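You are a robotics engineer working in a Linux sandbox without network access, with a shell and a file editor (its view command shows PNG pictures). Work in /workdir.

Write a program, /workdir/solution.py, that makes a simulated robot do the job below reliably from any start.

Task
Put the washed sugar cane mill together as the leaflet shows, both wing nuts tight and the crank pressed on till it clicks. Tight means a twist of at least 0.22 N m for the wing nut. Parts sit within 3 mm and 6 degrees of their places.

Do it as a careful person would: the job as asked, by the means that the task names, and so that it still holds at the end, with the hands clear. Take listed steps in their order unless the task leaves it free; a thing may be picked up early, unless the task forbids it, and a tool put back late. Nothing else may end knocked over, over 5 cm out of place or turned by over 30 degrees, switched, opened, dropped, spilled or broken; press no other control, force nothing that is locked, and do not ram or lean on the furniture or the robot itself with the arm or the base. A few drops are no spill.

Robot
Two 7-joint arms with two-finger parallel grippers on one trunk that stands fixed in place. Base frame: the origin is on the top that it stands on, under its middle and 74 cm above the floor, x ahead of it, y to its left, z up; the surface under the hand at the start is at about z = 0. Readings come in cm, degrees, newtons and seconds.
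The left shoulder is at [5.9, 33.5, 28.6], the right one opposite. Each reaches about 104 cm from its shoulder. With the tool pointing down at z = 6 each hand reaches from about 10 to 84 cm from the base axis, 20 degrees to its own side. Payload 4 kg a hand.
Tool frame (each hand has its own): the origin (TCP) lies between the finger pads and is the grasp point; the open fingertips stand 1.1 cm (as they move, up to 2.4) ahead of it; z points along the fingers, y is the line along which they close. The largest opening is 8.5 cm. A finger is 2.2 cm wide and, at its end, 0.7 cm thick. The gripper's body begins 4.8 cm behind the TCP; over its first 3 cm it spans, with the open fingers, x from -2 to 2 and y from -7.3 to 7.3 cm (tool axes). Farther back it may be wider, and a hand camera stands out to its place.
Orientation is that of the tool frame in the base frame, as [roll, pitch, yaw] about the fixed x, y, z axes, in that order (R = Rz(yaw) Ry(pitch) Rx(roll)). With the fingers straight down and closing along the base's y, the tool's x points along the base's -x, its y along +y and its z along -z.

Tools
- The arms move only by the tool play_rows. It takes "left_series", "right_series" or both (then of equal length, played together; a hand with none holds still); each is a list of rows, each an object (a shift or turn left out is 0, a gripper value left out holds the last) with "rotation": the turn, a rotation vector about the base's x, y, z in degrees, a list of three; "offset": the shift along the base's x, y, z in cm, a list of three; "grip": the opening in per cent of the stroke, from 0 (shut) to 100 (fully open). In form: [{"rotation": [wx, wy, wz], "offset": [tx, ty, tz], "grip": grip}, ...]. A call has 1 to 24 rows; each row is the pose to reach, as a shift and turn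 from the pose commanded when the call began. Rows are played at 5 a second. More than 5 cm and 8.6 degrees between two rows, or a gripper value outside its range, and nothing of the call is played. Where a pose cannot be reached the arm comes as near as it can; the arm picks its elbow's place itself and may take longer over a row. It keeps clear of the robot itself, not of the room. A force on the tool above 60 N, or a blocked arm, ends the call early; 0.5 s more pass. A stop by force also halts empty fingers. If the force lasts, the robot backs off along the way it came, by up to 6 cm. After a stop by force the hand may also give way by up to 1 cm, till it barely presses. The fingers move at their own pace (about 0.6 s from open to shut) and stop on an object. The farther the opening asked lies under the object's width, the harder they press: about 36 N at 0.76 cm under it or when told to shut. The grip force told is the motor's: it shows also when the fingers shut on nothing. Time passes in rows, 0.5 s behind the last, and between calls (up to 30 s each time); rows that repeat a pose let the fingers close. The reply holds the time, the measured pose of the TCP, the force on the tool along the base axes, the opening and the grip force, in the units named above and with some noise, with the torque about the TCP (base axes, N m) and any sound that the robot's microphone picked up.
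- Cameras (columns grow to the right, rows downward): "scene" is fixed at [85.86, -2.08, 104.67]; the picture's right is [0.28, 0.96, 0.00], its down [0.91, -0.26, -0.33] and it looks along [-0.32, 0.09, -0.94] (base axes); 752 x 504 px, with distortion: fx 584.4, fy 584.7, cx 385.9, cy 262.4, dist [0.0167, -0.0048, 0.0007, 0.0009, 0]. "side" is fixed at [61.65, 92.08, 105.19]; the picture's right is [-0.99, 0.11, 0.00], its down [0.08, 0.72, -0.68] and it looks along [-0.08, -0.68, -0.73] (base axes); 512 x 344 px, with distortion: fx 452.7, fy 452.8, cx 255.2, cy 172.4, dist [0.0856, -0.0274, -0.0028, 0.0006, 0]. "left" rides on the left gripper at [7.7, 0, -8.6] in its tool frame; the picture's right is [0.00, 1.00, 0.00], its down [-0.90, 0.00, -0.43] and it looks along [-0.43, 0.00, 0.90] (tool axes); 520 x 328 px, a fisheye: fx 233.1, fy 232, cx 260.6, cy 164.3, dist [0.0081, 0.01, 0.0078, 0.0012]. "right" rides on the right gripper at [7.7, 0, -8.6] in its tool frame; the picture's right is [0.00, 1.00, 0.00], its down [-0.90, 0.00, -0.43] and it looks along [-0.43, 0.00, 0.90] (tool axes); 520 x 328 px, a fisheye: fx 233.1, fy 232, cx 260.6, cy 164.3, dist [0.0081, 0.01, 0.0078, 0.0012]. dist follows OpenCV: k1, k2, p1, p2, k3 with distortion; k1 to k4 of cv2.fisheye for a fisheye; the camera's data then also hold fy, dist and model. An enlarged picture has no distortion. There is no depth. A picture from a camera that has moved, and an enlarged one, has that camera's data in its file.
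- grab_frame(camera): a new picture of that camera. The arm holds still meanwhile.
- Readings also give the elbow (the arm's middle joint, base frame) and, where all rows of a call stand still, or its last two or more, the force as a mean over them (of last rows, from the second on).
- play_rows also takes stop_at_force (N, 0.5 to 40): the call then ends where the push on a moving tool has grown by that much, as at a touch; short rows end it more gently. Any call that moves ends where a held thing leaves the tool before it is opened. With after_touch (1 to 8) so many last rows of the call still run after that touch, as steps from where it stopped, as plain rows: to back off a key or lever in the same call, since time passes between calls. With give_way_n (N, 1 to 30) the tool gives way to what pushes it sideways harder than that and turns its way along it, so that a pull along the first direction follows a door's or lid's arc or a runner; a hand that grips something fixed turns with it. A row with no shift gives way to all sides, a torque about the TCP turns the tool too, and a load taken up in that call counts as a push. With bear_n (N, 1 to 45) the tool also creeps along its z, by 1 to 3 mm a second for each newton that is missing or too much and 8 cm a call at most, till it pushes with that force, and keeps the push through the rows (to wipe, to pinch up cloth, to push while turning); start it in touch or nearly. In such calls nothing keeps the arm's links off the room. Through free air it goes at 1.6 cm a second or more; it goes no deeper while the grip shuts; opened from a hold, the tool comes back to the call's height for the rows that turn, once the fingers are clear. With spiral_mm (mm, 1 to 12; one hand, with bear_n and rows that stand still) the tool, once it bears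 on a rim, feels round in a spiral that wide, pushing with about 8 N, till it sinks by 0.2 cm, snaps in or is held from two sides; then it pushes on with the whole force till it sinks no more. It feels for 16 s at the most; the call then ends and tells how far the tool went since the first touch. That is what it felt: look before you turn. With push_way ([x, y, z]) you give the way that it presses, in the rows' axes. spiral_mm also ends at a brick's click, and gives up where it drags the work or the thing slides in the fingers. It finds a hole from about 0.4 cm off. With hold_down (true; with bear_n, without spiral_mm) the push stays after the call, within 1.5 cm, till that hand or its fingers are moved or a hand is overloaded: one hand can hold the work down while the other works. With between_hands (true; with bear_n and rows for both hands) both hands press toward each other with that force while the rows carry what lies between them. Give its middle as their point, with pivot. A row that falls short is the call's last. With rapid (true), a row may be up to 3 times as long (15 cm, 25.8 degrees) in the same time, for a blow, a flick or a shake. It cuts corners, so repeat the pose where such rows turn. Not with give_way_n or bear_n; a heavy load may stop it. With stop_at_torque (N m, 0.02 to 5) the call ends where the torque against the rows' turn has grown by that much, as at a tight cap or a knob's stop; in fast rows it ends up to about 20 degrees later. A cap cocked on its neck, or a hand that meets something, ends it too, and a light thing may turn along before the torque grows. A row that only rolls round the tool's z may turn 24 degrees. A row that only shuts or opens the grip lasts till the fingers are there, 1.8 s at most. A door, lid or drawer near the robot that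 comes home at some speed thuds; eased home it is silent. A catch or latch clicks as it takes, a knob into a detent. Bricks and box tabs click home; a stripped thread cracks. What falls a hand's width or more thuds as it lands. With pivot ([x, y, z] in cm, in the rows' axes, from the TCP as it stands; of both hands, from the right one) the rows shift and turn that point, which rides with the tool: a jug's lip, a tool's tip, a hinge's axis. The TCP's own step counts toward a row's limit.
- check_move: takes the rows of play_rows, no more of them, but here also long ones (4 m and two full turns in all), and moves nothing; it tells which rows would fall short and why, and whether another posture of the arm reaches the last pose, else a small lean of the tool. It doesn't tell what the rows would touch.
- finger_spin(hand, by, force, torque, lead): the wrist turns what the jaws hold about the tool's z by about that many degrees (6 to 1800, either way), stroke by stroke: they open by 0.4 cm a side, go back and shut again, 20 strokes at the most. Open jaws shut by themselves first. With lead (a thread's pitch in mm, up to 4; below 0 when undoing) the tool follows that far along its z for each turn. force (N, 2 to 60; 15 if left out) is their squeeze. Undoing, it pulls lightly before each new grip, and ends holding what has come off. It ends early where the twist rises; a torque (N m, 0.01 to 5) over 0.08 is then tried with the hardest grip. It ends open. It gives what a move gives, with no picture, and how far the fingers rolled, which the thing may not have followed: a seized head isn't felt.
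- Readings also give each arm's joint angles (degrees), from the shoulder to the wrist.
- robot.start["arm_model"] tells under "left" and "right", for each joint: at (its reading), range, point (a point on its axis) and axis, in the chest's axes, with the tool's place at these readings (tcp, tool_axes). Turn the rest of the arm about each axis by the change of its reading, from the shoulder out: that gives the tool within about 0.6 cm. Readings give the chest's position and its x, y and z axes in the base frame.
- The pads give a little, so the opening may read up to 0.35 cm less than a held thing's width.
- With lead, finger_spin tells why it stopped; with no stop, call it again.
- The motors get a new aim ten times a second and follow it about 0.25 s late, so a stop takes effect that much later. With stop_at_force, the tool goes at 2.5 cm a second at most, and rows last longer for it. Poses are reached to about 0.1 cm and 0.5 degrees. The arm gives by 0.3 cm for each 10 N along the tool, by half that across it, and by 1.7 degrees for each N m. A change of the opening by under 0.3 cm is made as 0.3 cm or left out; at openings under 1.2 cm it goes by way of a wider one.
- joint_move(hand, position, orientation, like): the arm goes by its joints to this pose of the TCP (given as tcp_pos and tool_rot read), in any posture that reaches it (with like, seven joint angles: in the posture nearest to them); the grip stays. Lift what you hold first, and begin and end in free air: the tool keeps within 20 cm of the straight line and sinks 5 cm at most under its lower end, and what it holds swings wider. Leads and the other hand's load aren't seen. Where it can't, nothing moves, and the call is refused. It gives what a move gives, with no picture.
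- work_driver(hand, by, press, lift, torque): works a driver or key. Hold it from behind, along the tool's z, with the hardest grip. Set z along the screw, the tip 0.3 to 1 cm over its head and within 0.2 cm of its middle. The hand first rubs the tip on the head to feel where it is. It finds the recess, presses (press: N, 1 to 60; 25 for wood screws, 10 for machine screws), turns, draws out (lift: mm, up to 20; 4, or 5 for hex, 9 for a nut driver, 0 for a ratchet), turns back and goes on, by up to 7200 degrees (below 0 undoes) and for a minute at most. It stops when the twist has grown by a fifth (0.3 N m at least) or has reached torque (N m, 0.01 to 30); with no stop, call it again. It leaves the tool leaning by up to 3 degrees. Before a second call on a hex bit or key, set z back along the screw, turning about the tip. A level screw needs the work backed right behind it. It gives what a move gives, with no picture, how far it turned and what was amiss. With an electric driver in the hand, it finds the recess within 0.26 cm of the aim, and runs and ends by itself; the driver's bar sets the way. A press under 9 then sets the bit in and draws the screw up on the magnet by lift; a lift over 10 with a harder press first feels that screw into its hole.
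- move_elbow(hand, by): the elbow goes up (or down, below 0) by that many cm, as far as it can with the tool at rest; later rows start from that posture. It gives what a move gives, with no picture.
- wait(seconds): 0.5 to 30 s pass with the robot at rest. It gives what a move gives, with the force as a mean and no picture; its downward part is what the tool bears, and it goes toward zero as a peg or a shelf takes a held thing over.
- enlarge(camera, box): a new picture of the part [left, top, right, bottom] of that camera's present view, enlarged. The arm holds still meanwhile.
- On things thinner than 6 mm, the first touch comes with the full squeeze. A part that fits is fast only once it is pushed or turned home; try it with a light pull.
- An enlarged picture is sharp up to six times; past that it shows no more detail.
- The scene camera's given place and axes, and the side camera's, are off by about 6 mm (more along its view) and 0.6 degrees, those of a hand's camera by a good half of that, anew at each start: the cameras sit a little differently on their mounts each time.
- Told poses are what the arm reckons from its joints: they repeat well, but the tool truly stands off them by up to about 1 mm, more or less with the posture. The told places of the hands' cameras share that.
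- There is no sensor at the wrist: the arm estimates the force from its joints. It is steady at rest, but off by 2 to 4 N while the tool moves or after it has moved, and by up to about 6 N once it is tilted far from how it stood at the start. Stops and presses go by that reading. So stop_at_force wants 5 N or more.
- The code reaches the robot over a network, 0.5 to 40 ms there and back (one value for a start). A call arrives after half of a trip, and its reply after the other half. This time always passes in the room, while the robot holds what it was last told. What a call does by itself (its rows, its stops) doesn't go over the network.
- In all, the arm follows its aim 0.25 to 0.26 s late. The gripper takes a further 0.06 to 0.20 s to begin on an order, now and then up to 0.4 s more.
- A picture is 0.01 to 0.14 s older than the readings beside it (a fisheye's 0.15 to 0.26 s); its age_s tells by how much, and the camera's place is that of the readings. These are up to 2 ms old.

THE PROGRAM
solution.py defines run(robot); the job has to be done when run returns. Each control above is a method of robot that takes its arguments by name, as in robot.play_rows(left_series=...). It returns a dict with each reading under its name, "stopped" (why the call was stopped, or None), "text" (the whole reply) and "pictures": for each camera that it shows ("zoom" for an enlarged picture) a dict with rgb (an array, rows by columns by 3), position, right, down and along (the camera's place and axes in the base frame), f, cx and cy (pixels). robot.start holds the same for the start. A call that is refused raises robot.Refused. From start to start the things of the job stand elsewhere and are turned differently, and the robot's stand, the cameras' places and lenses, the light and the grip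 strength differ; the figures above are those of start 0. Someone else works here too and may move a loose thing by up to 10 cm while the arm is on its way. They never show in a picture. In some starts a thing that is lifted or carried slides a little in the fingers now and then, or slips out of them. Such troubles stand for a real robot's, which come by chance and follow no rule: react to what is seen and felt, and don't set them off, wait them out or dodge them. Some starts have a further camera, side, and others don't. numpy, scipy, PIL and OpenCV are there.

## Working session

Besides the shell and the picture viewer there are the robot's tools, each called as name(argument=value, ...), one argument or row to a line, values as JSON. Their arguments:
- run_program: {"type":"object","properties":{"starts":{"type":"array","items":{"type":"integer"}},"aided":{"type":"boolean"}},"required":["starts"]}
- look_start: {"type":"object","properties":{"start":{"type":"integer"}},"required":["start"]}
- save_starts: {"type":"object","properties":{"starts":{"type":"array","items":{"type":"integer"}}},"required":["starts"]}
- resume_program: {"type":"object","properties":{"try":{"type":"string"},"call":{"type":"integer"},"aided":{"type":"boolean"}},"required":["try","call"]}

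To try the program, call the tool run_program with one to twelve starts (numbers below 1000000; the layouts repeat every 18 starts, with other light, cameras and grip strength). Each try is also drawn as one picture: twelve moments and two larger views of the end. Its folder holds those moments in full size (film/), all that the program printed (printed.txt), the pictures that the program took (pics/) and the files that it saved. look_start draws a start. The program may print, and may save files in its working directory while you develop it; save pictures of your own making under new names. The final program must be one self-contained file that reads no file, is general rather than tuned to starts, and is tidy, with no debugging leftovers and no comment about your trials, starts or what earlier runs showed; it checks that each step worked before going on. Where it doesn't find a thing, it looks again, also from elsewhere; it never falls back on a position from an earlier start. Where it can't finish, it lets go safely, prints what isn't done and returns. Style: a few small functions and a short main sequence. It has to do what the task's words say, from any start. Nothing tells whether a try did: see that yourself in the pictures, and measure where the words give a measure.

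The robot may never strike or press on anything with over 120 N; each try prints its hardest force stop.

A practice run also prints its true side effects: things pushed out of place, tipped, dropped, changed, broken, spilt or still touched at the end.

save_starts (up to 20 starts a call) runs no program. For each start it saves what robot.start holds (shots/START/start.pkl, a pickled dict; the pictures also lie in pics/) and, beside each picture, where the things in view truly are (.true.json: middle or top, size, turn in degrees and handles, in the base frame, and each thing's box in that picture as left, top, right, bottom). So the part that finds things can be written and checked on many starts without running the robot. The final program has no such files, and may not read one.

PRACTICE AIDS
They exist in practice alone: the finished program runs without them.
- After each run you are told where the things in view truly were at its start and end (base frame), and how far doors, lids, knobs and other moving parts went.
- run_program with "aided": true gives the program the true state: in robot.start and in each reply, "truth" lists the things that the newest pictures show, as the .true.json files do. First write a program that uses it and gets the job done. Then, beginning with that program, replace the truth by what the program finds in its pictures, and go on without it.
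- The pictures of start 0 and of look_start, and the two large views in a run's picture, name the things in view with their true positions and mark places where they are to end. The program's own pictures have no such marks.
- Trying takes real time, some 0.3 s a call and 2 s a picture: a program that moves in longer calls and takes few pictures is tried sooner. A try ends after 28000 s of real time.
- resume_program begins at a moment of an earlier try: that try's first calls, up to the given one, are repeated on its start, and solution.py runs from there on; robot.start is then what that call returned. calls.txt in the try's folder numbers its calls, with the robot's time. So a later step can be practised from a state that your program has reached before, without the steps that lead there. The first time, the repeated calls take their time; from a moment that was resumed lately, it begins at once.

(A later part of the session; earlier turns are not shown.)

View /tmp/m0.png

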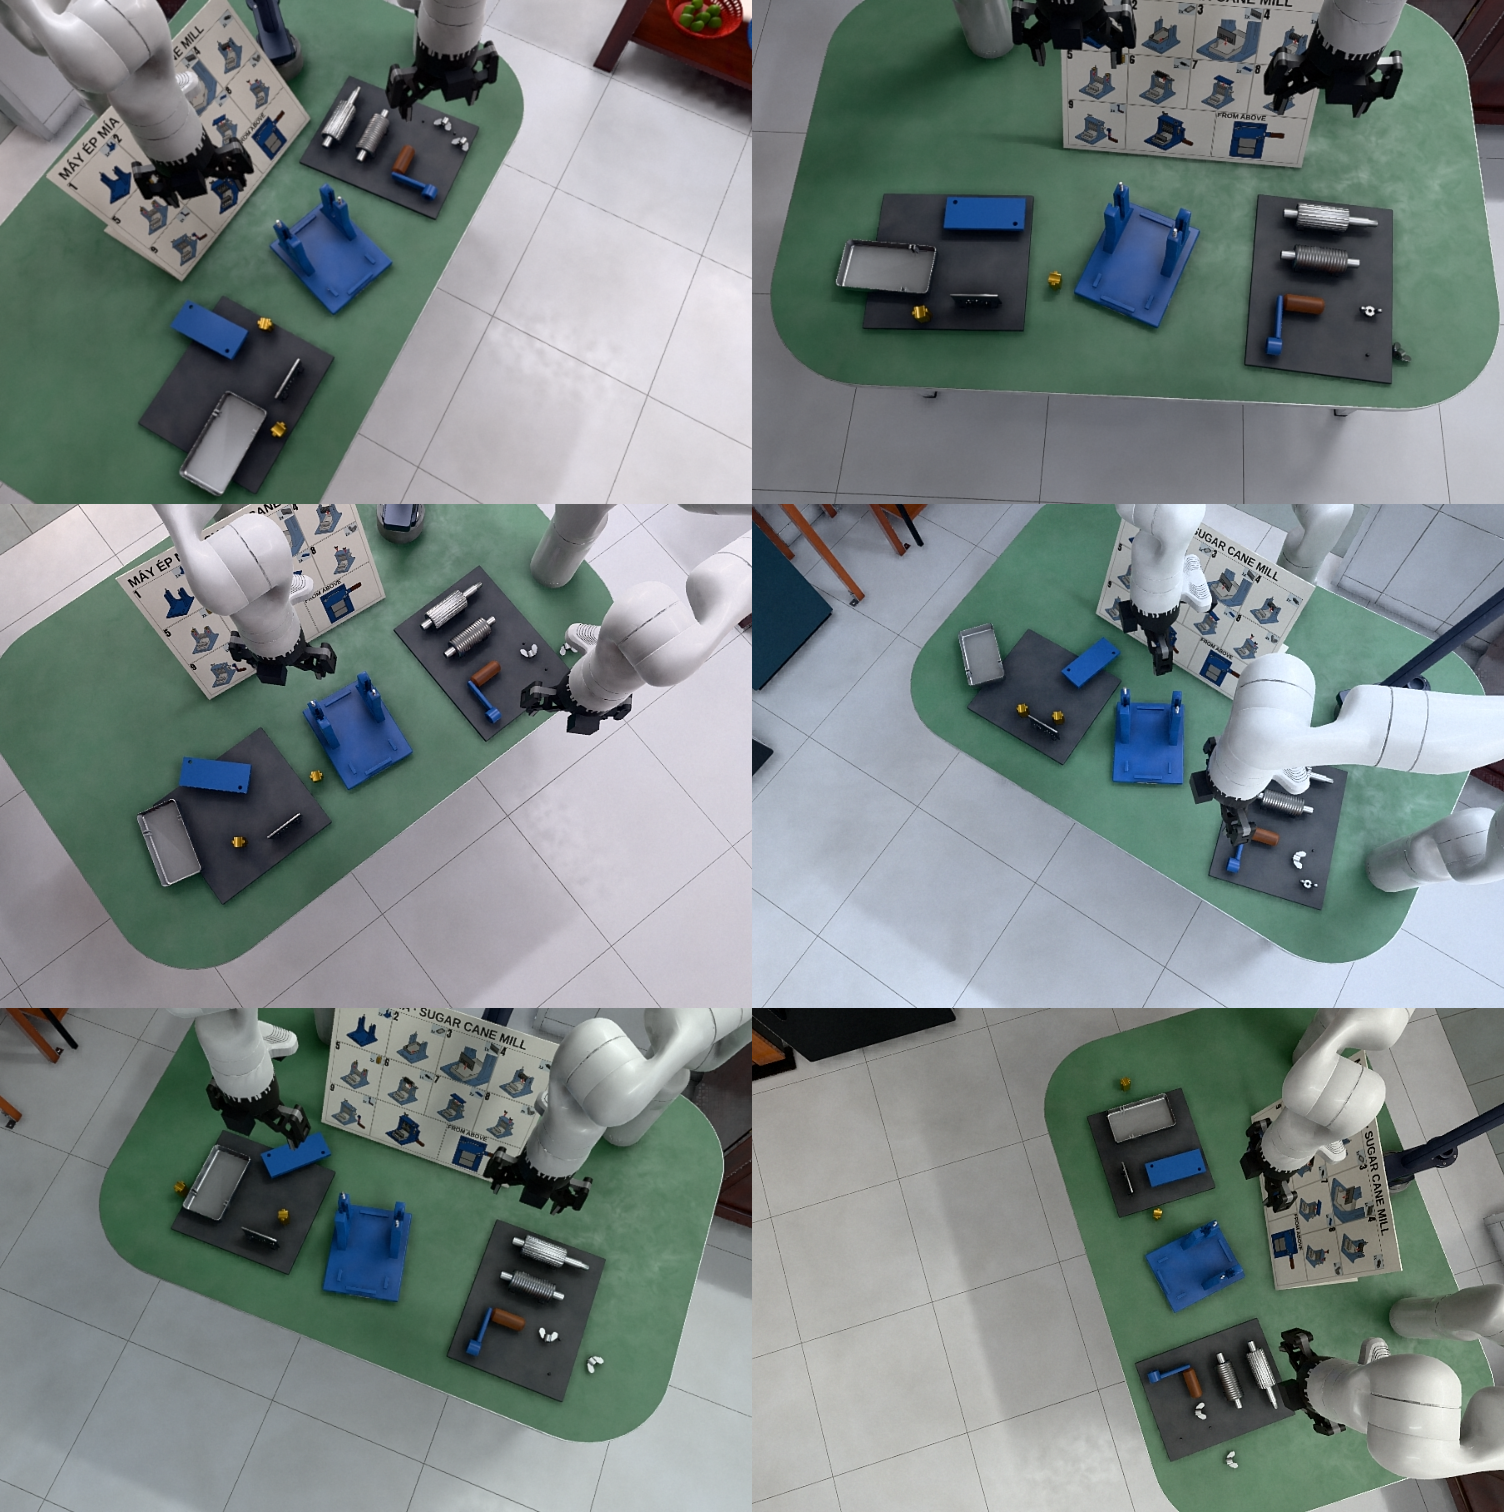

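View /tmp/m1.png

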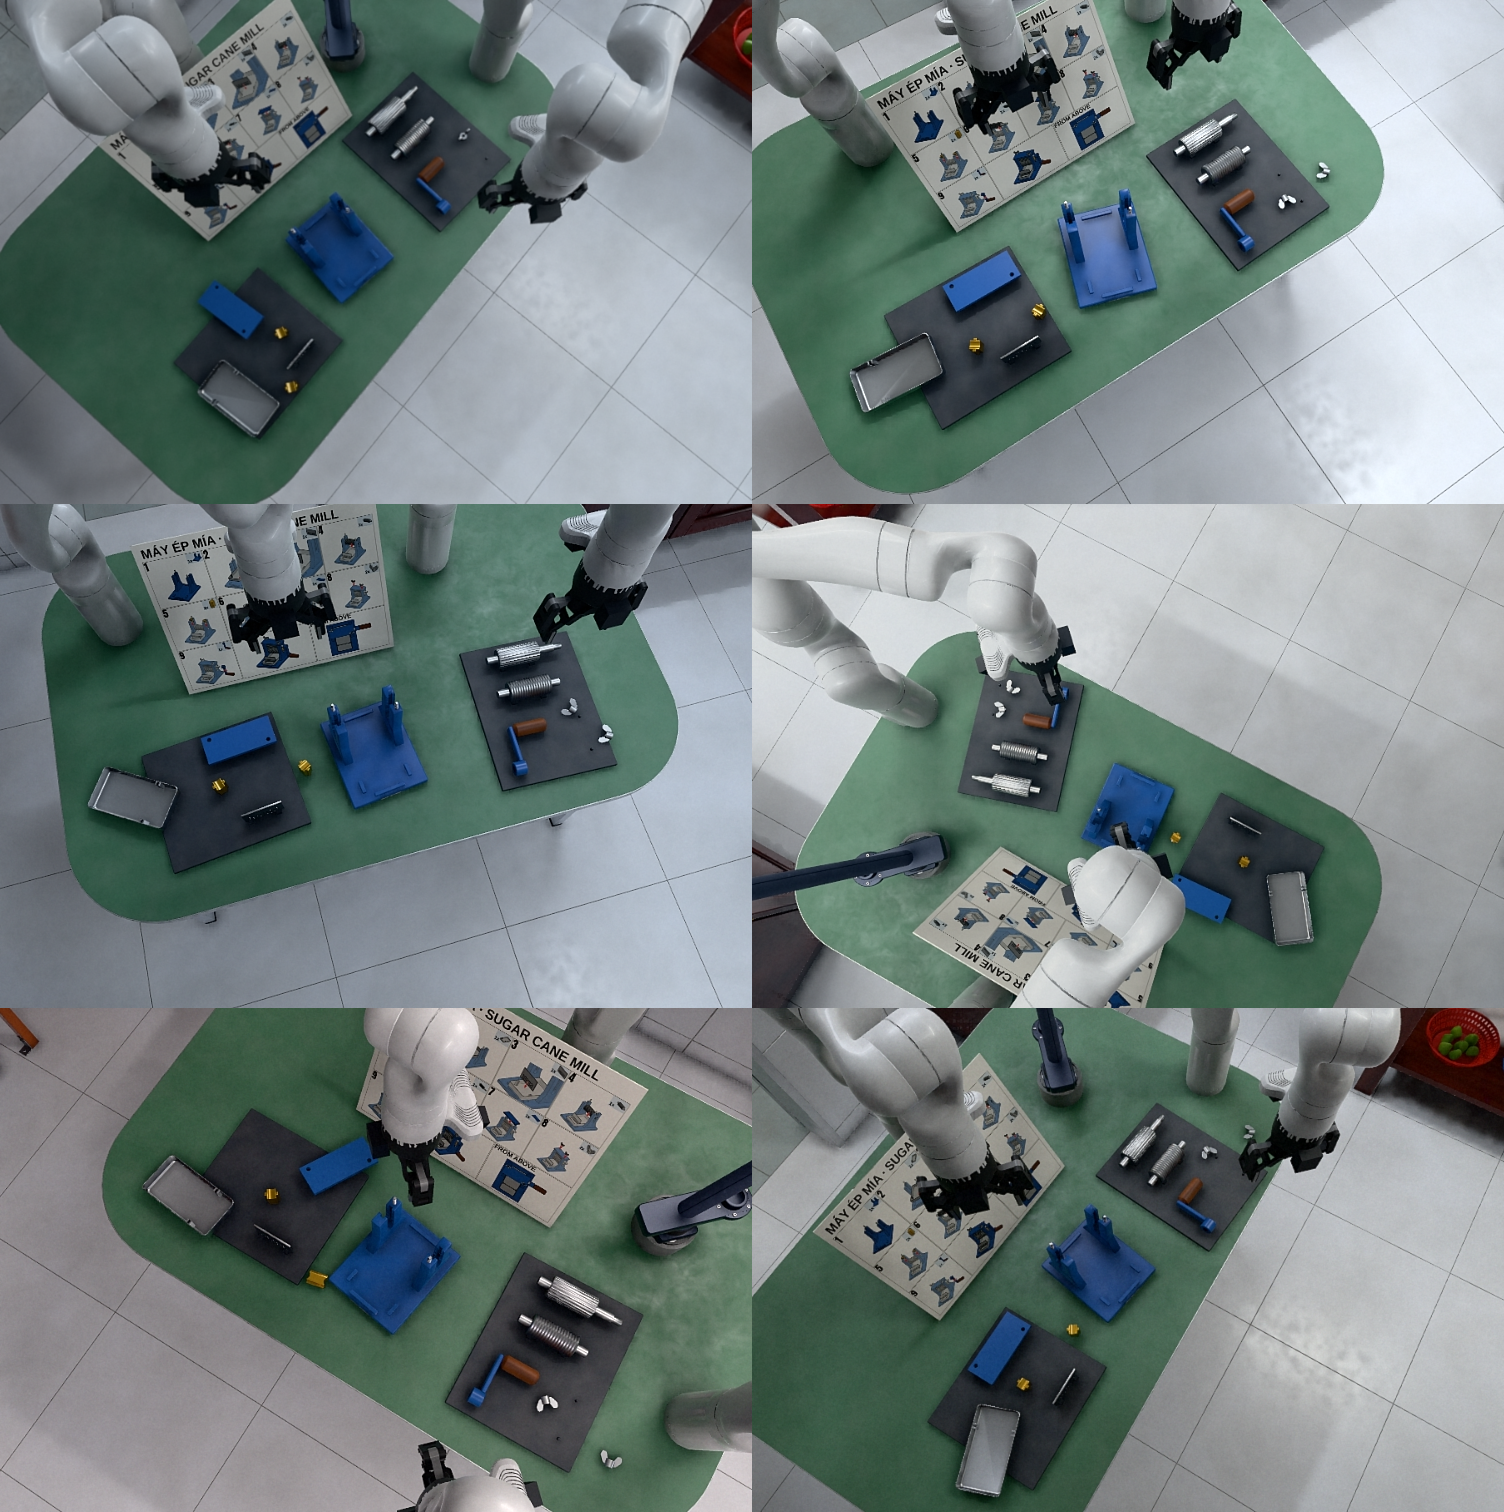

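View /tmp/m2.png

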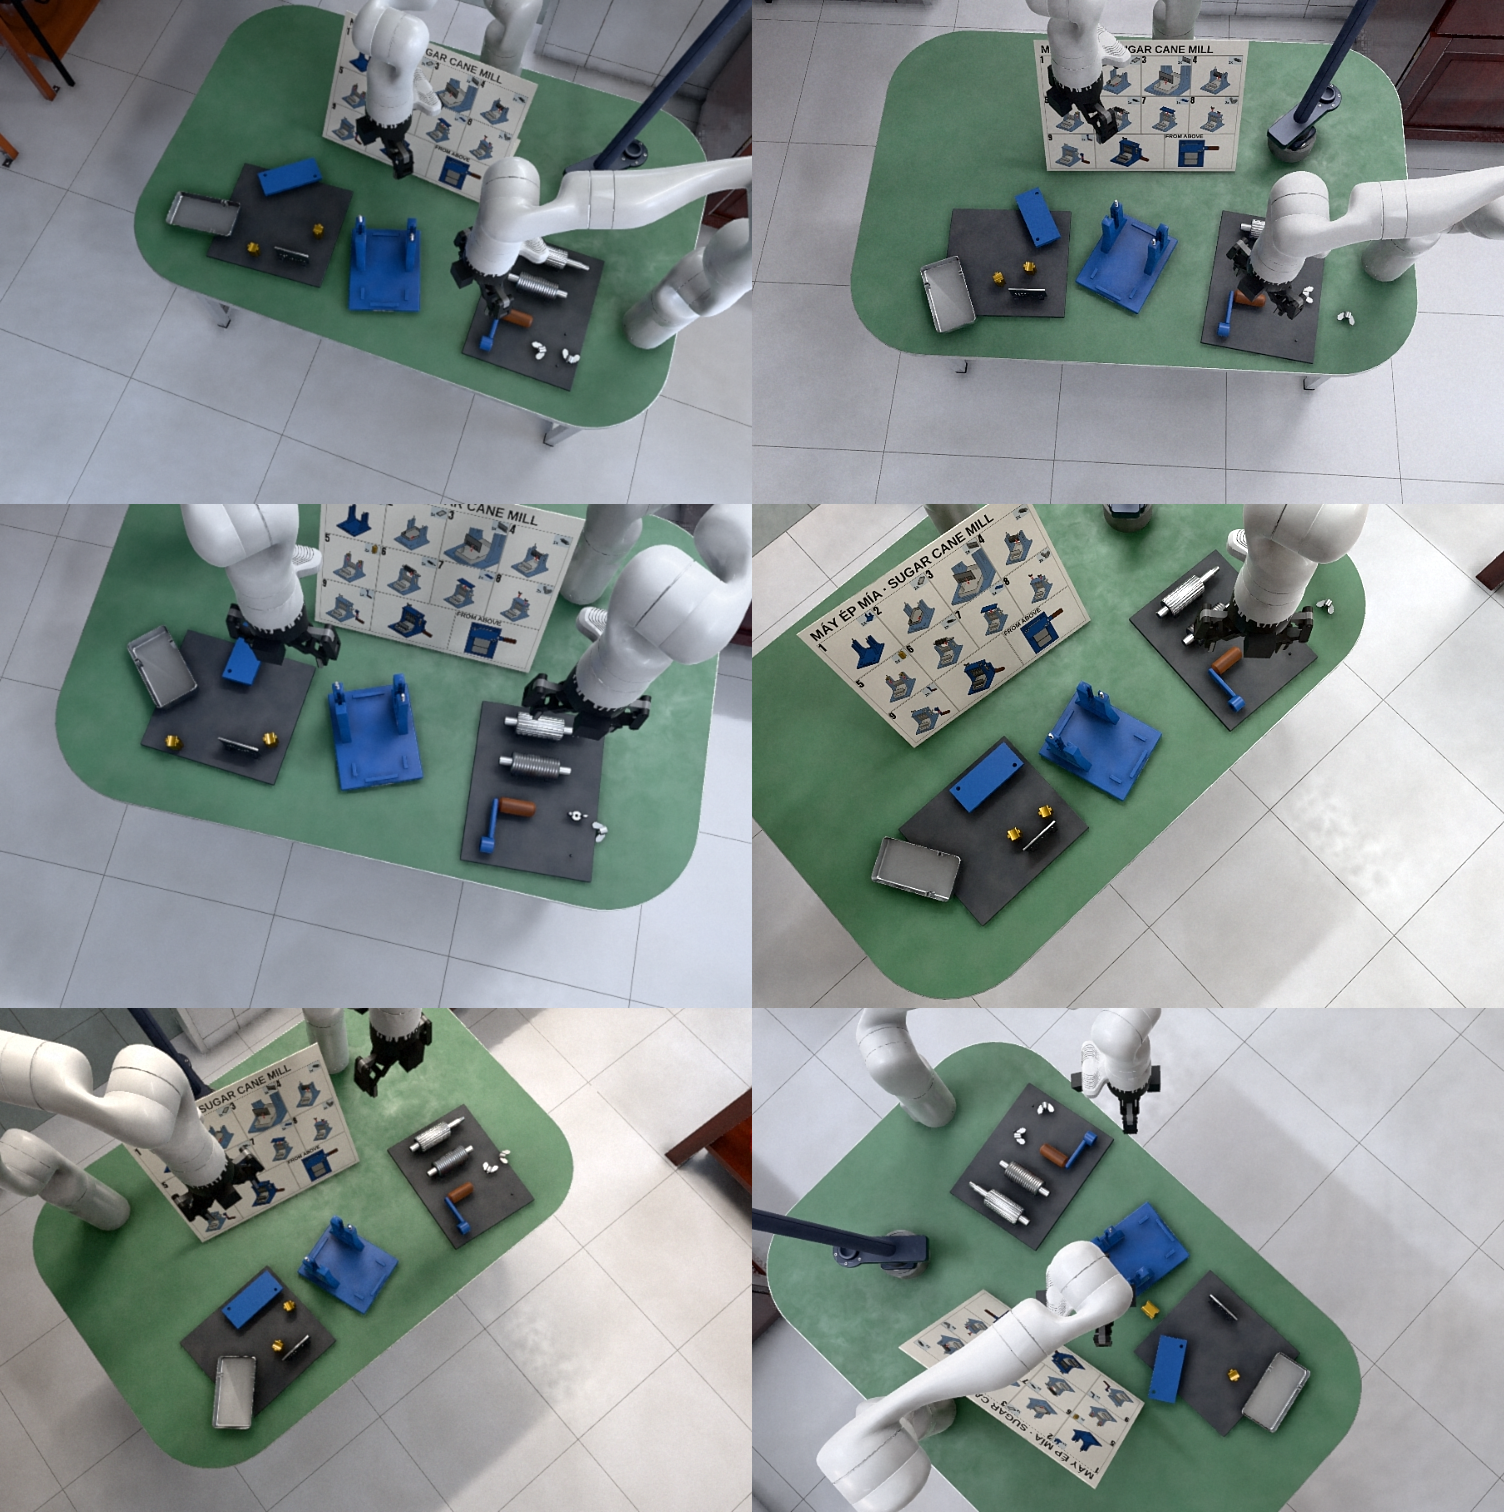

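```bash
cd /workdir; cat > tr.py <<'E'
import json,glob,pickle
def truth(s):
    T={}
    out=[]
    for f in sorted(glob.glob(f'/workdir/shots/{s}/pics/*.true.json')):
        for t in json.load(open(f))['things']:
            k=(t['name'],tuple(t['centre']))
            if k not in T:
                T[k]=t; out.append(t)
    return out
def start(s): return pickle.load(open(f'/workdir/shots/{s}/start.pkl','rb'))
E
python3 -c "
from tr import *
import collections
D=collections.defaultdict(list)
for s in range(18):
    st=start(s)
    print(s,list(st['pictures']),st['left_tcp_pos'],st['left_tool_rot'],st['right_tcp_pos'],st['right_tool_rot'], st['pictures']['scene']['position'], st['pictures']['scene']['f'], st['chest position'])
    for t in truth(s): D[t['name']].append((s,t))
for n,L in D.items():
    print(n, L[0][1]['size'])
    for s,t in L: print('  ',s,t['centre'],t['yaw'],t['tilt'],t['foot_top_z'],{k:v for k,v in t.items() if k not in ('name','centre','size','yaw','tilt','foot_top_z','box')} or '', t['size'] if t['size']!=L[0][1]['size'] else '')
"
```

```text
0 ['scene', 'right', 'left', 'side'] [41.87, 18.98, 35.24] [180.0, 0.0, -180.0] [43.36, -15.34, 30.6] [180.0, 0.0, -180.0] [ 85.86  -2.08 104.67] 584.4 [0.01, -0.0, 28.57]
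1 ['scene', 'right', 'left', 'side'] [42.09, 18.6, 36.32] [180.0, 0.1, 180.0] [35.85, -11.38, 35.86] [-180.0, 0.0, 179.9] [ 89.68  -1.22 108.28] 692.1 [-0.0, -0.01, 28.57]
2 ['scene', 'right', 'left', 'side'] [45.17, 30.28, 27.97] [-179.9, 0.1, -179.9] [44.42, -11.92, 30.23] [-179.9, 0.1, 180.0] [ 70.07   6.4  114.53] 582.9 [0.02, 0.01, 28.58]
3 ['scene', 'right', 'left', 'side'] [41.85, 18.99, 33.4] [180.0, 0.0, 180.0] [44.68, -10.79, 29.29] [179.9, 0.0, -180.0] [ 59.    36.39 108.45] 530.8 [-0.0, 0.01, 28.56]
4 ['scene', 'right', 'left', 'side'] [43.0, 16.27, 28.58] [-180.0, 0.0, 179.9] [48.68, -24.25, 30.67] [-180.0, 0.1, 179.8] [ 82.99   8.3  108.21] 565.0 [-0.0, -0.01, 28.58]
5 ['scene', 'right', 'left', 'side'] [45.08, 30.37, 36.84] [180.0, 0.1, -180.0] [37.54, -2.45, 29.76] [-179.9, 0.0, 180.0] [ 65.83  15.35 112.6 ] 483.3 [-0.02, 0.0, 28.57]
6 ['scene', 'right', 'left', 'side'] [47.43, 26.63, 31.7] [-180.0, 0.1, -179.9] [42.6, -17.38, 37.07] [-180.0, 0.1, -180.0] [ 68.45   4.3  110.01] 517.3 [0.0, 0.0, 28.58]
7 ['scene', 'right', 'left', 'side'] [42.73, 16.98, 32.31] [-180.0, 0.0, 179.9] [36.39, -9.61, 33.77] [-180.0, 0.0, 179.9] [ 87.28 -21.36 111.39] 618.1 [-0.01, -0.0, 28.57]
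8 ['scene', 'right', 'left', 'side'] [47.81, 40.65, 33.62] [179.9, 0.0, -180.0] [37.62, -0.54, 32.79] [179.9, 0.0, 180.0] [ 87.19  -0.18 112.16] 626.7 [0.01, -0.02, 28.57]
9 ['scene', 'right', 'left', 'side'] [39.89, 22.87, 29.85] [-180.0, 0.0, -180.0] [44.01, -13.45, 34.5] [180.0, 0.1, -179.9] [ 46.83  -7.04 113.64] 503.5 [-0.01, 0.01, 28.57]
10 ['scene', 'right', 'left', 'side'] [51.51, 32.49, 29.18] [180.0, 0.0, -180.0] [44.61, -11.25, 27.74] [-180.0, 0.0, -180.0] [ 57.22  22.73 111.99] 644.9 [0.0, 0.01, 28.58]
11 ['scene', 'right', 'left', 'side'] [45.03, 30.59, 28.31] [179.9, 0.1, 180.0] [43.24, -15.72, 35.69] [180.0, 0.0, -180.0] [ 82.23  -3.2  109.6 ] 558.9 [0.01, -0.01, 28.59]
12 ['scene', 'right', 'left', 'side'] [42.07, 18.63, 31.66] [-180.0, 0.0, -180.0] [44.78, -10.42, 31.64] [180.0, -0.1, 180.0] [ 72.71  47.25 138.25] 693.1 [-0.01, 0.02, 28.58]
13 ['scene', 'right', 'left', 'side'] [39.79, 23.11, 29.34] [-179.9, 0.1, -179.9] [42.54, -17.45, 36.29] [-180.0, 0.0, -180.0] [ 77.8   34.9  140.56] 693.1 [0.01, 0.01, 28.57]
14 ['scene', 'right', 'left', 'side'] [46.36, 28.43, 32.6] [-180.0, 0.0, -180.0] [44.61, -11.13, 30.17] [-180.0, 0.0, 179.9] [ 77.93  10.35 112.79] 638.1 [-0.01, 0.01, 28.6]
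15 ['scene', 'right', 'left', 'side'] [42.19, 18.24, 35.04] [179.9, -0.1, 180.0] [43.06, -62.49, 27.16] [-180.0, 0.0, 180.0] [ 75.23   4.49 114.9 ] 619.9 [-0.0, 0.01, 28.59]
16 ['scene', 'right', 'left', 'side'] [37.21, 27.03, 35.42] [-180.0, 0.0, 179.9] [36.8, -8.0, 32.87] [-180.0, 0.0, 179.9] [ 75.85  -5.66 111.05] 491.1 [0.01, 0.01, 28.57]
17 ['scene', 'right', 'left', 'side'] [49.07, 23.39, 26.22] [-180.0, 0.0, -180.0] [43.95, -13.59, 34.56] [179.9, 0.0, 180.0] [ 49.65 -21.99 147.7 ] 693.1 [-0.01, -0.01, 28.6]
blue mill frame [15.0, 18.5, 15.2]
   0 [46.1, -0.7, 7.6] 117.0 0 [0.0, 15.2]  
   1 [50.2, -3.3, 7.6] 69.0 0 [0.0, 15.2]  
   2 [46.6, -2.5, 7.6] 128.0 0 [0.0, 15.2]  
   3 [46.4, -4.6, 7.6] 164.0 0 [0.0, 15.2]  
   4 [52.2, -6.7, 7.6] 102.0 0 [0.0, 15.2]  
   5 [49.2, 6.8, 7.6] 99.0 0 [0.0, 15.2]  
   6 [45.8, -4.3, 7.6] 127.0 0 [0.0, 15.2]  
   7 [51.3, -4.7, 7.6] 73.0 0 [0.0, 15.2]  
   8 [46.7, 9.7, 7.6] 97.0 0 [0.0, 15.2]  
   9 [45.4, -4.1, 7.6] 140.0 0 [0.0, 15.2]  
   10 [47.8, -3.9, 7.6] 126.0 0 [0.0, 15.2]  
   11 [44.8, -1.8, 7.6] 125.0 0 [0.0, 15.2]  
   12 [49.6, -1.3, 7.6] 153.0 0 [0.0, 15.2]  
   13 [46.5, -3.4, 7.6] 110.0 0 [0.0, 15.2]  
   14 [45.5, 0.8, 7.6] 112.0 0 [0.0, 15.2]  
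   15 [49.2, -3.5, 7.6] 152.0 0 [0.0, 15.2]  
   16 [51.9, 2.8, 7.6] 109.0 0 [0.0, 15.2]  
   17 [49.1, -1.3, 7.6] 126.0 0 [0.0, 15.2]  
juice pan [8.2, 15.0, 2.2]
   0 [74.0, -26.2, 1.9] -133.0 0 [0.8, 3.0]  
   1 [53.4, -44.1, 1.9] 177.0 0 [0.8, 3.0]  
   2 [73.1, -34.9, 1.8] -59.0 7 [0.0, 3.6]  
   3 [78.6, -33.8, 1.6] -177.0 4 [0.0, 3.3]  
   4 [50.5, -40.3, 1.9] 90.0 0 [0.8, 3.0]  
   5 [50.5, -30.3, 1.9] 90.0 0 [0.8, 3.0]  
   6 [74.7, -26.6, 1.9] -41.0 0 [0.8, 3.0]  
   7 [51.0, -47.6, 1.7] -5.0 5 [0.0, 3.5]  
   8 [44.1, -35.1, 1.7] 147.0 4 [0.0, 3.4]  
   9 [73.1, -33.7, 1.9] 169.0 0 [0.8, 3.0]  
   10 [80.3, -25.0, 1.9] -141.0 0 [0.8, 3.0]  
   11 [74.5, -29.3, 1.9] -115.0 0 [0.8, 3.0]  
   12 [80.3, -29.3, 1.7] -129.0 4 [0.0, 3.3]  
   13 [79.0, -22.4, 1.9] -22.0 0 [0.8, 3.0]  
   14 [41.6, -40.6, 1.8] -47.0 5 [0.0, 3.7]  
   15 [73.5, -35.5, 1.8] 167.0 5 [0.0, 3.5]  
   16 [58.8, -33.5, 1.9] -130.0 0 [0.8, 3.0]  
   17 [77.4, -31.1, 1.8] 146.0 7 [0.0, 3.5]  
sieve plate [7.4, 0.3, 4.2]
   0 [67.2, -13.4, 2.9] 135.0 0 [0.8, 5.0]  
   1 [58.4, -28.8, 2.9] 92.0 0 [0.8, 5.0]  
   2 [67.2, -13.4, 2.9] 135.0 0 [0.8, 5.0]  
   3 [67.8, -12.4, 2.9] 135.0 0 [0.8, 5.0]  
   4 [58.0, -27.0, 2.9] 90.0 0 [0.8, 5.0]  
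   5 [58.0, -17.0, 2.9] 90.0 0 [0.8, 5.0]  
   6 [67.2, -13.4, 2.9] 135.0 0 [0.8, 5.0]  
   7 [59.3, -27.2, 2.9] 90.0 0 [0.8, 5.0]  
   8 [53.2, -12.8, 2.9] 96.0 0 [0.8, 5.0]  
   9 [69.0, -14.1, 2.9] 135.0 0 [0.8, 5.0]  
   10 [67.2, -13.4, 2.9] 135.0 0 [0.8, 5.0]  
   11 [67.2, -13.4, 2.9] 135.0 0 [0.8, 5.0]  
   12 [66.5, -11.7, 2.9] 139.0 0 [0.8, 5.0]  
   13 [66.6, -11.4, 2.9] 136.0 0 [0.8, 5.0]  
   14 [53.5, -22.0, 2.9] 86.0 0 [0.8, 5.0]  
   15 [67.2, -13.4, 2.9] 135.0 0 [0.8, 5.0]  
   16 [59.8, -17.5, 2.9] 95.0 0 [0.8, 5.0]  
   17 [67.2, -13.4, 2.9] 135.0 0 [0.8, 5.0]  
grooved lower roller [4.0, 4.0, 12.6]
   0 [24.7, 13.7, 2.8] -132.0 90 [0.8, 4.8]  
   1 [49.2, 26.3, 2.8] 171.0 90 [0.8, 4.8]  
   2 [24.7, 17.3, 2.8] -135.0 90 [0.8, 4.8]  
   3 [23.2, 15.4, 2.8] -124.0 90 [0.8, 4.8]  
   4 [47.5, 25.5, 2.8] 179.0 90 [0.8, 4.8]  
   5 [50.3, 33.4, 2.8] -178.0 90 [0.8, 4.8]  
   6 [23.2, 13.5, 2.8] -140.0 90 [0.8, 4.8]  
   7 [48.5, 24.0, 2.8] -178.0 90 [0.8, 4.8]  
   8 [42.6, 42.4, 2.8] 174.0 90 [0.8, 4.8]  
   9 [26.2, 15.8, 2.8] -121.0 90 [0.8, 4.8]  
   10 [24.9, 14.1, 2.8] -134.0 90 [0.8, 4.8]  
   11 [26.2, 17.8, 2.8] -142.0 90 [0.8, 4.8]  
   12 [22.6, 16.3, 2.8] -136.0 90 [0.8, 4.8]  
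   13 [26.0, 17.1, 2.8] -144.0 90 [0.8, 4.8]  
   14 [45.2, 29.9, 2.8] -180.0 90 [0.8, 4.8]  
   15 [25.3, 16.5, 2.8] -139.0 90 [0.8, 4.8]  
   16 [47.2, 37.4, 2.8] 170.0 90 [0.8, 4.8]  
   17 [26.0, 15.6, 2.8] -127.0 90 [0.8, 4.8]  
fluted drive roller [4.0, 4.0, 15.4]
   0 [18.7, 9.0, 2.8] -131.0 90 [0.8, 4.8]  
   1 [41.8, 28.4, 2.8] 172.0 90 [0.8, 4.8]  
   2 [18.5, 12.9, 2.8] -134.0 90 [0.8, 4.8]  
   3 [18.2, 9.6, 2.8] -122.0 90 [0.8, 4.8]  
   4 [40.0, 26.9, 2.8] -180.0 90 [0.8, 4.8]  
   5 [42.7, 34.4, 2.8] -177.0 90 [0.8, 4.8]  
   6 [16.6, 9.7, 2.8] -139.0 90 [0.8, 4.8]  
   7 [40.9, 25.1, 2.8] -177.0 90 [0.8, 4.8]  
   8 [35.2, 44.1, 2.8] 175.0 90 [0.8, 4.8]  
   9 [21.4, 9.8, 2.8] -120.0 90 [0.8, 4.8]  
   10 [18.8, 9.6, 2.8] -133.0 90 [0.8, 4.8]  
   11 [19.5, 14.2, 2.8] -141.0 90 [0.8, 4.8]  
   12 [16.3, 12.0, 2.8] -135.0 90 [0.8, 4.8]  
   13 [19.2, 13.7, 2.8] -143.0 90 [0.8, 4.8]  
   14 [37.6, 30.9, 2.8] -179.0 90 [0.8, 4.8]  
   15 [18.8, 12.5, 2.8] -138.0 90 [0.8, 4.8]  
   16 [39.9, 39.6, 2.8] 172.0 90 [0.8, 4.8]  
   17 [20.4, 10.4, 2.8] -126.0 90 [0.8, 4.8]  
brass bearing block [1.8, 2.4, 3.2]
   0 [74.7, -16.9, 2.4] 35.0 0 [0.8, 4.0]  
   0 [56.5, -15.2, 2.4] 155.0 0 [0.8, 4.0]  
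   1 [61.2, -37.2, 2.4] 15.0 0 [0.8, 4.0]  
   1 [54.4, -16.6, 1.6] 83.0 0 [0.0, 3.2]  
   2 [71.3, -21.6, 2.4] 9.0 0 [0.8, 4.0]  
   2 [56.8, -9.1, 1.6] -159.0 0 [0.0, 3.2]  
   3 [71.7, -17.7, 2.4] 87.0 0 [0.8, 4.0]  
   3 [64.5, -14.1, 2.4] 83.0 0 [0.8, 4.0]  
   4 [54.3, -46.8, 1.6] 79.0 0 [0.0, 3.2]  
   4 [52.3, -24.7, 2.4] 112.0 0 [0.8, 4.0]  
   5 [51.3, -39.9, 1.6] 97.0 0 [0.0, 3.2]  
   5 [53.8, -7.3, 1.6] -30.0 0 [0.0, 3.2]  
   6 [73.5, -15.8, 2.4] -170.0 0 [0.8, 4.0]  
   6 [62.6, -17.2, 2.4] 19.0 0 [0.8, 4.0]  
   7 [54.4, -33.7, 2.4] -123.0 0 [0.8, 4.0]  
   7 [54.9, -21.2, 2.4] 27.0 0 [0.8, 4.0]  
   8 [46.4, -19.4, 2.4] 18.0 0 [0.8, 4.0]  
   8 [46.7, -3.5, 1.6] 118.0 0 [0.0, 3.2]  
   9 [66.6, -21.5, 2.4] 135.0 0 [0.8, 4.0]  
   9 [53.9, -12.3, 1.6] -48.0 0 [0.0, 3.2]  
   10 [65.9, -21.3, 2.4] 80.0 0 [0.8, 4.0]  
   10 [61.5, -5.1, 0.9] -49.0 90 [0.0, 1.8]  
   11 [64.7, -20.8, 2.4] 135.0 0 [0.8, 4.0]  
   11 [56.7, -9.6, 1.6] 169.0 0 [0.0, 3.2]  
   12 [73.4, -16.6, 2.4] 47.0 0 [0.8, 4.0]  
   12 [59.2, -14.7, 2.4] 139.0 0 [0.8, 4.0]  
   13 [69.2, -17.8, 2.4] 162.0 0 [0.8, 4.0]  
   13 [63.0, -15.4, 2.4] 42.0 0 [0.8, 4.0]  
   14 [55.3, -34.0, 2.4] -171.0 0 [0.8, 4.0]  
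   14 [50.9, -17.1, 2.4] -155.0 0 [0.8, 4.0]  
   15 [67.0, -18.2, 2.4] 29.0 0 [0.8, 4.0]  
   15 [62.7, -12.8, 2.4] -156.0 0 [0.8, 4.0]  
   16 [56.8, -20.3, 2.4] 26.0 0 [0.8, 4.0]  
   16 [51.3, -13.2, 2.4] -11.0 0 [0.8, 4.0]  
   17 [68.7, -27.4, 2.4] -155.0 0 [0.8, 4.0]  
   17 [52.0, -13.2, 0.9] 175.0 90 [0.0, 1.8]  
blue top plate [13.2, 5.6, 2.3]
   0 [54.3, -25.0, 1.6] 46.0 4 [-0.1, 3.3]  
   1 [43.4, -29.2, 2.0] 92.0 0 [0.8, 3.1]  
   2 [59.2, -28.5, 2.0] 91.0 0 [0.8, 3.1]  
   3 [54.7, -26.0, 1.6] -148.0 4 [-0.1, 3.3]  
   4 [38.8, -28.2, 1.6] 137.0 4 [-0.1, 3.3]  
   5 [46.5, -16.3, 2.0] 179.0 0 [0.8, 3.1]  
   6 [56.8, -27.5, 1.6] 49.0 4 [-0.1, 3.3]  
   7 [44.3, -27.2, 2.0] 90.0 0 [0.8, 3.1]  
   8 [38.3, -14.3, 2.0] 96.0 0 [0.8, 3.1]  
   9 [54.7, -26.1, 2.0] -41.0 0 [0.8, 3.1]  
   10 [53.2, -24.4, 1.6] 17.0 4 [-0.1, 3.3]  
   11 [56.6, -24.0, 2.0] 135.0 0 [0.8, 3.1]  
   12 [59.7, -29.9, 1.6] 176.0 4 [-0.1, 3.3]  
   13 [54.3, -23.4, 1.6] 72.0 4 [-0.1, 3.3]  
   14 [35.0, -25.8, 1.6] -4.0 4 [-0.1, 3.3]  
   15 [56.6, -24.0, 2.0] 135.0 0 [0.8, 3.1]  
   16 [44.9, -18.7, 2.0] 95.0 0 [0.8, 3.1]  
   17 [55.2, -25.7, 1.6] -103.0 4 [-0.1, 3.3]  
wing nut [3.6, 1.6, 2.2]
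   0 [25.3, 28.7, 1.6] 44.0 90 [0.8, 2.4]  
   0 [30.7, 30.6, 1.6] 38.0 90 [0.8, 2.4]  
   1 [57.4, 34.2, 1.9] 85.0 0 [0.8, 3.0]  
   1 [63.8, 38.9, 0.7] -145.0 120 [-0.5, 2.0]  
   2 [25.7, 29.9, 1.6] -60.0 90 [0.8, 2.4]  
   2 [23.7, 37.7, 0.8] 111.0 90 [0.0, 1.6]  
   3 [23.4, 27.1, 1.6] -125.0 90 [0.8, 2.4]  
   3 [23.3, 32.2, 1.9] 149.0 0 [0.8, 3.0]  
   4 [55.3, 31.5, 1.6] -87.0 90 [0.8, 2.4]  
   4 [56.9, 41.3, 0.8] 154.0 90 [0.0, 1.6]  
   5 [58.5, 38.0, 1.6] -99.0 90 [0.8, 2.4]  
   5 [55.2, 50.2, 0.8] -94.0 90 [0.0, 1.6]  
   6 [23.3, 24.8, 1.9] 131.0 0 [0.8, 3.0]  
   6 [22.1, 37.0, 0.8] -22.0 90 [0.0, 1.6]  
   7 [61.0, 30.4, 1.6] 84.0 90 [0.8, 2.4]  
   7 [59.5, 41.0, 0.8] -49.0 90 [0.0, 1.6]  
   8 [48.5, 49.3, 1.5] -55.0 90 [0.3, 2.8]  
   8 [55.5, 53.9, 1.5] -34.0 90 [0.3, 2.8]  
   9 [24.2, 26.9, 1.6] -99.0 90 [0.8, 2.4]  
   9 [28.1, 30.9, 1.6] 122.0 90 [0.8, 2.4]  
   10 [29.0, 24.5, 1.6] 179.0 90 [0.8, 2.4]  
   10 [21.3, 35.8, 0.8] -38.0 90 [0.0, 1.6]  
   11 [25.2, 27.6, 1.6] 106.0 90 [0.8, 2.4]  
   11 [22.3, 38.2, 0.8] -24.0 90 [0.0, 1.6]  
   12 [28.7, 28.3, 1.6] 76.0 90 [0.8, 2.4]  
   12 [23.8, 32.2, 1.6] -52.0 90 [0.8, 2.4]  
   13 [23.9, 27.4, 1.6] -138.0 90 [0.8, 2.4]  
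   13 [21.3, 36.2, 0.8] 116.0 90 [0.0, 1.6]  
   14 [52.2, 38.8, 1.9] 93.0 0 [0.8, 3.0]  
   14 [53.8, 43.5, 0.8] 27.0 89 [-0.6, 2.1]  
   15 [27.0, 30.8, 1.6] 46.0 90 [0.8, 2.4]  
   15 [20.1, 39.8, 0.8] 58.0 90 [0.0, 1.6]  
   16 [54.3, 44.2, 1.5] -157.0 90 [0.3, 2.8]  
   16 [54.2, 49.0, 1.6] 125.0 90 [0.8, 2.4]  
   17 [24.9, 25.4, 1.6] 86.0 90 [0.8, 2.4]  
   17 [30.5, 31.5, 1.6] 7.0 90 [0.8, 2.4]  
mill crank [10.1, 2.6, 8.6]
   0 [34.7, 20.3, 2.1] -131.0 90 [0.8, 3.4]  
   1 [60.4, 22.2, 2.1] 175.0 90 [0.8, 3.4]  
   2 [35.1, 23.3, 2.1] -134.0 90 [0.8, 3.4]  
   3 [31.9, 23.7, 2.1] -121.0 90 [0.8, 3.4]  
   4 [59.1, 22.3, 2.1] 180.0 90 [0.8, 3.4]  
   5 [62.0, 30.7, 2.1] -177.0 90 [0.8, 3.4]  
   6 [34.1, 18.6, 2.1] -139.0 90 [0.8, 3.4]  
   7 [60.2, 21.5, 2.1] -177.0 90 [0.8, 3.4]  
   8 [54.1, 38.7, 2.1] 178.0 90 [0.8, 3.4]  
   9 [34.4, 24.5, 2.1] -118.0 90 [0.8, 3.4]  
   10 [35.1, 20.4, 2.1] -133.0 90 [0.8, 3.4]  
   11 [37.2, 22.6, 2.1] -141.0 90 [0.8, 3.4]  
   12 [33.1, 22.2, 2.1] -135.0 90 [0.8, 3.4]  
   13 [37.2, 21.5, 2.1] -143.0 90 [0.8, 3.4]  
   14 [56.9, 27.4, 2.1] -177.0 90 [0.8, 3.4]  
   15 [36.0, 21.8, 2.1] -138.0 90 [0.8, 3.4]  
   16 [58.4, 33.0, 2.1] 174.0 90 [0.8, 3.4]  
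   17 [35.4, 23.1, 2.1] -126.0 90 [0.8, 3.4]  
cane mill leaflet [42.0, 19.3, 26.5]
   0 [22.2, -19.2, 13.3] 131.0 0 [0.0, 26.5]  
   1 [20.6, 4.1, 13.3] 87.0 0 [0.0, 26.5]  
   2 [23.2, -23.1, 13.3] 129.0 0 [0.0, 26.5]  
   3 [29.9, -30.0, 13.3] 131.0 0 [0.0, 26.5]  
   4 [19.2, -6.0, 13.3] 91.0 0 [0.0, 26.5]  
   5 [19.5, -1.0, 13.3] 79.0 0 [0.0, 26.5]  
   6 [21.0, -21.6, 13.3] 128.0 0 [0.0, 26.5]  
   7 [21.5, -6.3, 13.3] 93.0 0 [0.0, 26.5]  
   8 [15.7, -0.9, 13.3] 90.0 0 [0.0, 26.5]  
   9 [23.6, -24.8, 13.3] 134.0 0 [0.0, 26.5]  
   10 [26.2, -26.6, 13.3] 133.0 0 [0.0, 26.5]  
   11 [26.5, -25.7, 13.3] 131.0 0 [0.0, 26.5]  
   12 [27.9, -27.5, 13.3] 129.0 0 [0.0, 26.5]  
   13 [23.4, -24.4, 13.3] 138.0 0 [0.0, 26.5]  
   14 [16.5, 5.6, 13.3] 88.0 0 [0.0, 26.5]  
   15 [30.2, -28.8, 13.3] 130.0 0 [0.0, 26.5]  
   16 [19.9, 2.1, 13.3] 80.0 0 [0.0, 26.5]  
   17 [27.6, -28.0, 13.3] 143.0 0 [0.0, 26.5]  
long dark parts board [23.0, 30.0, 1.6]
   0 [26.2, 17.0, 0.8] 139.0 0 [0.0, 1.6]  
   1 [52.8, 27.0, 0.8] 85.0 0 [0.0, 1.6]  
   2 [26.4, 20.5, 0.8] 136.0 0 [0.0, 1.6]  
   3 [24.2, 18.9, 0.8] 149.0 0 [0.0, 1.6]  
   4 [51.0, 26.5, 0.8] 90.0 0 [0.0, 1.6]  
   5 [53.7, 34.5, 0.8] 93.0 0 [0.0, 1.6]  
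   6 [25.2, 16.5, 0.8] 131.0 0 [0.0, 1.6]  
   7 [51.9, 25.2, 0.8] 93.0 0 [0.0, 1.6]  
   8 [46.2, 43.2, 0.8] 88.0 0 [0.0, 1.6]  
   9 [26.9, 19.4, 0.8] 152.0 0 [0.0, 1.6]  
   10 [26.6, 17.3, 0.8] 137.0 0 [0.0, 1.6]  
   11 [28.3, 20.8, 0.8] 129.0 0 [0.0, 1.6]  
   12 [24.4, 19.4, 0.8] 135.0 0 [0.0, 1.6]  
   13 [28.2, 20.0, 0.8] 127.0 0 [0.0, 1.6]  
   14 [48.6, 31.1, 0.8] 93.0 0 [0.0, 1.6]  
   15 [27.2, 19.5, 0.8] 132.0 0 [0.0, 1.6]  
   16 [50.8, 38.0, 0.8] 84.0 0 [0.0, 1.6]  
   17 [27.3, 19.0, 0.8] 144.0 0 [0.0, 1.6]  
wide dark parts board [26.0, 24.0, 1.8]
   0 [65.8, -22.6, 0.9] 135.0 0 [0.0, 1.8]  
   1 [51.1, -34.5, 0.9] 92.0 0 [0.0, 1.8]  
   2 [65.8, -22.6, 0.9] 135.0 0 [0.0, 1.8]  
   3 [66.4, -21.6, 0.9] 135.0 0 [0.0, 1.8]  
   4 [50.5, -32.5, 0.9] 90.0 0 [0.0, 1.8]  
   5 [50.5, -22.5, 0.9] 90.0 0 [0.0, 1.8]  
   6 [65.8, -22.6, 0.9] 135.0 0 [0.0, 1.8]  
   7 [51.8, -32.7, 0.9] 90.0 0 [0.0, 1.8]  
   8 [46.3, -19.0, 0.9] 96.0 0 [0.0, 1.8]  
   9 [67.7, -23.3, 0.9] 135.0 0 [0.0, 1.8]  
   10 [65.8, -22.6, 0.9] 135.0 0 [0.0, 1.8]  
   11 [65.8, -22.6, 0.9] 135.0 0 [0.0, 1.8]  
   12 [65.7, -21.0, 0.9] 139.0 0 [0.0, 1.8]  
   13 [65.4, -20.6, 0.9] 136.0 0 [0.0, 1.8]  
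   14 [45.6, -27.0, 0.9] 86.0 0 [0.0, 1.8]  
   16 [52.8, -23.6, 0.9] 95.0 0 [0.0, 1.8]  
   17 [65.8, -22.6, 0.9] 135.0 0 [0.0, 1.8]  
```

```bash
cd /workdir; cat > solution.py <<'E'
import numpy as np, pickle
from PIL import Image
def run(robot):
    print([a for a in dir(robot) if not a.startswith('_')])
    print(robot.start.keys())
    print(robot.start.get('truth'))
    boxes=[[40,0,345,250],[40,100,160,180],[110,60,230,140],[170,20,290,100],[220,0,340,80],[70,130,190,210],[110,170,230,250],[180,130,300,210],[230,90,350,170],[150,100,270,180],[200,60,320,140],[270,170,420,300],[190,230,290,310],[110,320,230,410],[240,290,320,360],[390,50,500,150],[440,130,520,220]]
    for b in boxes:
        r=robot.enlarge(camera='scene',box=b)
        p=r['pictures']['zoom']
        print(b,{k:(v if k!='rgb' else v.shape) for k,v in p.items()}, r.get('time_s'))
    print(r['text'])
    print(r.keys())
E
```

```text
(no output)
```

run_program(
  starts=[15],
  aided=true,
)

```text
start 15: the program ran to its end; ended at 0 s after 17 calls; force stops 0; side effects: none; picture: runs/002_start15/film.png
truly, at the start (base frame, cm): blue mill frame middle [49.2, -3.5, 7.6], turned 152.0 degrees; juice pan middle [73.5, -35.5, 1.8], turned 167.0 degrees; sieve plate middle [67.2, -13.4, 2.9], turned 135.0 degrees; grooved lower roller middle [25.3, 16.5, 2.8], turned -139.0 degrees; fluted drive roller middle [18.8, 12.5, 2.8], turned -138.0 degrees; brass bearing block middle [67.0, -18.2, 2.4], turned 29.0 degrees; brass bearing block middle [62.7, -12.8, 2.4], turned -156.0 degrees; blue top plate middle [56.6, -24.0, 2.0], turned 135.0 degrees; wing nut middle [27.0, 30.8, 1.6], turned 46.0 degrees; wing nut middle [20.1, 39.8, 0.8], turned 58.0 degrees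; mill crank middle [36.0, 21.8, 2.1], turned -138.0 degrees; long dark parts board middle [27.2, 19.5, 0.8], turned 132.0 degrees; cane mill leaflet middle [30.2, -28.8, 13.3], turned 130.0 degrees
truly, at the end (base frame, cm): blue mill frame middle [49.2, -3.5, 7.6], turned 152.0 degrees; juice pan middle [73.5, -35.5, 1.8], turned 167.0 degrees; sieve plate middle [67.2, -13.4, 2.9], turned 135.0 degrees; grooved lower roller middle [25.3, 16.5, 2.8], turned -139.0 degrees; fluted drive roller middle [18.8, 12.5, 2.8], turned -138.0 degrees; brass bearing block middle [67.0, -18.2, 2.4], turned 29.0 degrees; brass bearing block middle [62.7, -12.8, 2.4], turned -156.0 degrees; blue top plate middle [56.6, -24.0, 2.0], turned 135.0 degrees; wing nut middle [27.0, 30.8, 1.6], turned 46.0 degrees; wing nut middle [20.1, 39.8, 0.8], turned 58.0 degrees; mill crank middle [36.0, 21.8, 2.1], turned -138.0 degrees; long dark parts board middle [27.2, 19.5, 0.8], turned 132.0 degrees; cane mill leaflet middle [30.2, -28.8, 13.3], turned 130.0 degrees
': 3888.4, 'cx': 977.4, 'cy': 1081.2, 'age_s': 0.065, 'rgb': (503, 752, 3)} None
[150, 100, 270, 180] {'position': array([ 75.23,   4.49, 114.9 ]), 'right': array([-0.0393,  0.9992,  0.    ]), 'down': array([ 0.9809,  0.0386, -0.1905]), 'along': array([-0.1903, -0.0075, -0.9817]), 'f': 3891.1, 'cx': 1478.9, 'cy': 1019.0, 'age_s': 0.075, 'rgb': (503, 752, 3)} None
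[200, 60, 320, 140] {'position': array([ 75.23,   4.49, 114.9 ]), 'right': array([-0.0393,  0.9992,  0.    ]), 'down': array([ 0.9809,  0.0386, -0.1905]), 'along': array([-0.1903, -0.0075, -0.9817]), 'f': 3891.1, 'cx': 1165.7, 'cy': 1269.4, 'age_s': 0.095, 'rgb': (503, 752, 3)} None
[270, 170, 420, 300] {'position': array([ 75.23,   4.49, 114.9 ]), 'right': array([-0.0393,  0.9992,  0.    ]), 'down': array([ 0.9809,  0.0386, -0.1905]), 'along': array([-0.1903, -0.0075, -0.9817]), 'f': 2401.9, 'cx': 534.3, 'cy': 357.7, 'age_s': 0.072, 'rgb': (503, 752, 3)} None
[190, 230, 290, 310] {'position': array([ 75.23,   4.49, 114.9 ]), 'right': array([-0.0393,  0.9992,  0.    ]), 'down': array([ 0.9809,  0.0386, -0.1905]), 'along': array([-0.1903, -0.0075, -0.9817]), 'f': 3903.5, 'cx': 1294.2, 'cy': 203.8, 'age_s': 0.092, 'rgb': (503, 752, 3)} None
[110, 320, 230, 410] {'position': array([ 75.23,   4.49, 114.9 ]), 'right': array([-0.0393,  0.9992,  0.    ]), 'down': array([ 0.9809,  0.0386, -0.1905]), 'along': array([-0.1903, -0.0075, -0.9817]), 'f': 3474.2, 'cx': 1583.6, 'cy': -321.6, 'age_s': 0.069, 'rgb': (503, 752, 3)} None
[240, 290, 320, 360] {'position': array([ 75.23,   4.49, 114.9 ]), 'right': array([-0.0393,  0.9992,  0.    ]), 'down': array([ 0.9809,  0.0386, -0.1905]), 'along': array([-0.1903, -0.0075, -0.9817]), 'f': 4464.4, 'cx': 1138.6, 'cy': -198.6, 'age_s': 0.079, 'rgb': (503, 752, 3)} None
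[390, 50, 500, 150] {'position': array([ 75.23,   4.49, 114.9 ]), 'right': array([-0.0393,  0.9992,  0.    ]), 'down': array([ 0.9809,  0.0386, -0.1905]), 'along': array([-0.1903, -0.0075, -0.9817]), 'f': 3127.3, 'cx': 78.3, 'cy': 1069.7, 'age_s': 0.065, 'rgb': (503, 752, 3)} None
[440, 130, 520, 220] {'position': array([ 75.23,   4.49, 114.9 ]), 'right': array([-0.0393,  0.9992,  0.    ]), 'down': array([ 0.9809,  0.0386, -0.1905]), 'along': array([-0.1903, -0.0075, -0.9817]), 'f': 3471.0, 'cx': -150.3, 'cy': 740.4, 'age_s': 0.075, 'rgb': (503, 752, 3)} None
5.60 times; it has an f, cx and cy of its own
dict_keys(['stopped', 'text', '5.60 times; it has an f, cx and cy of its own', 'truth', 'pictures'])
```

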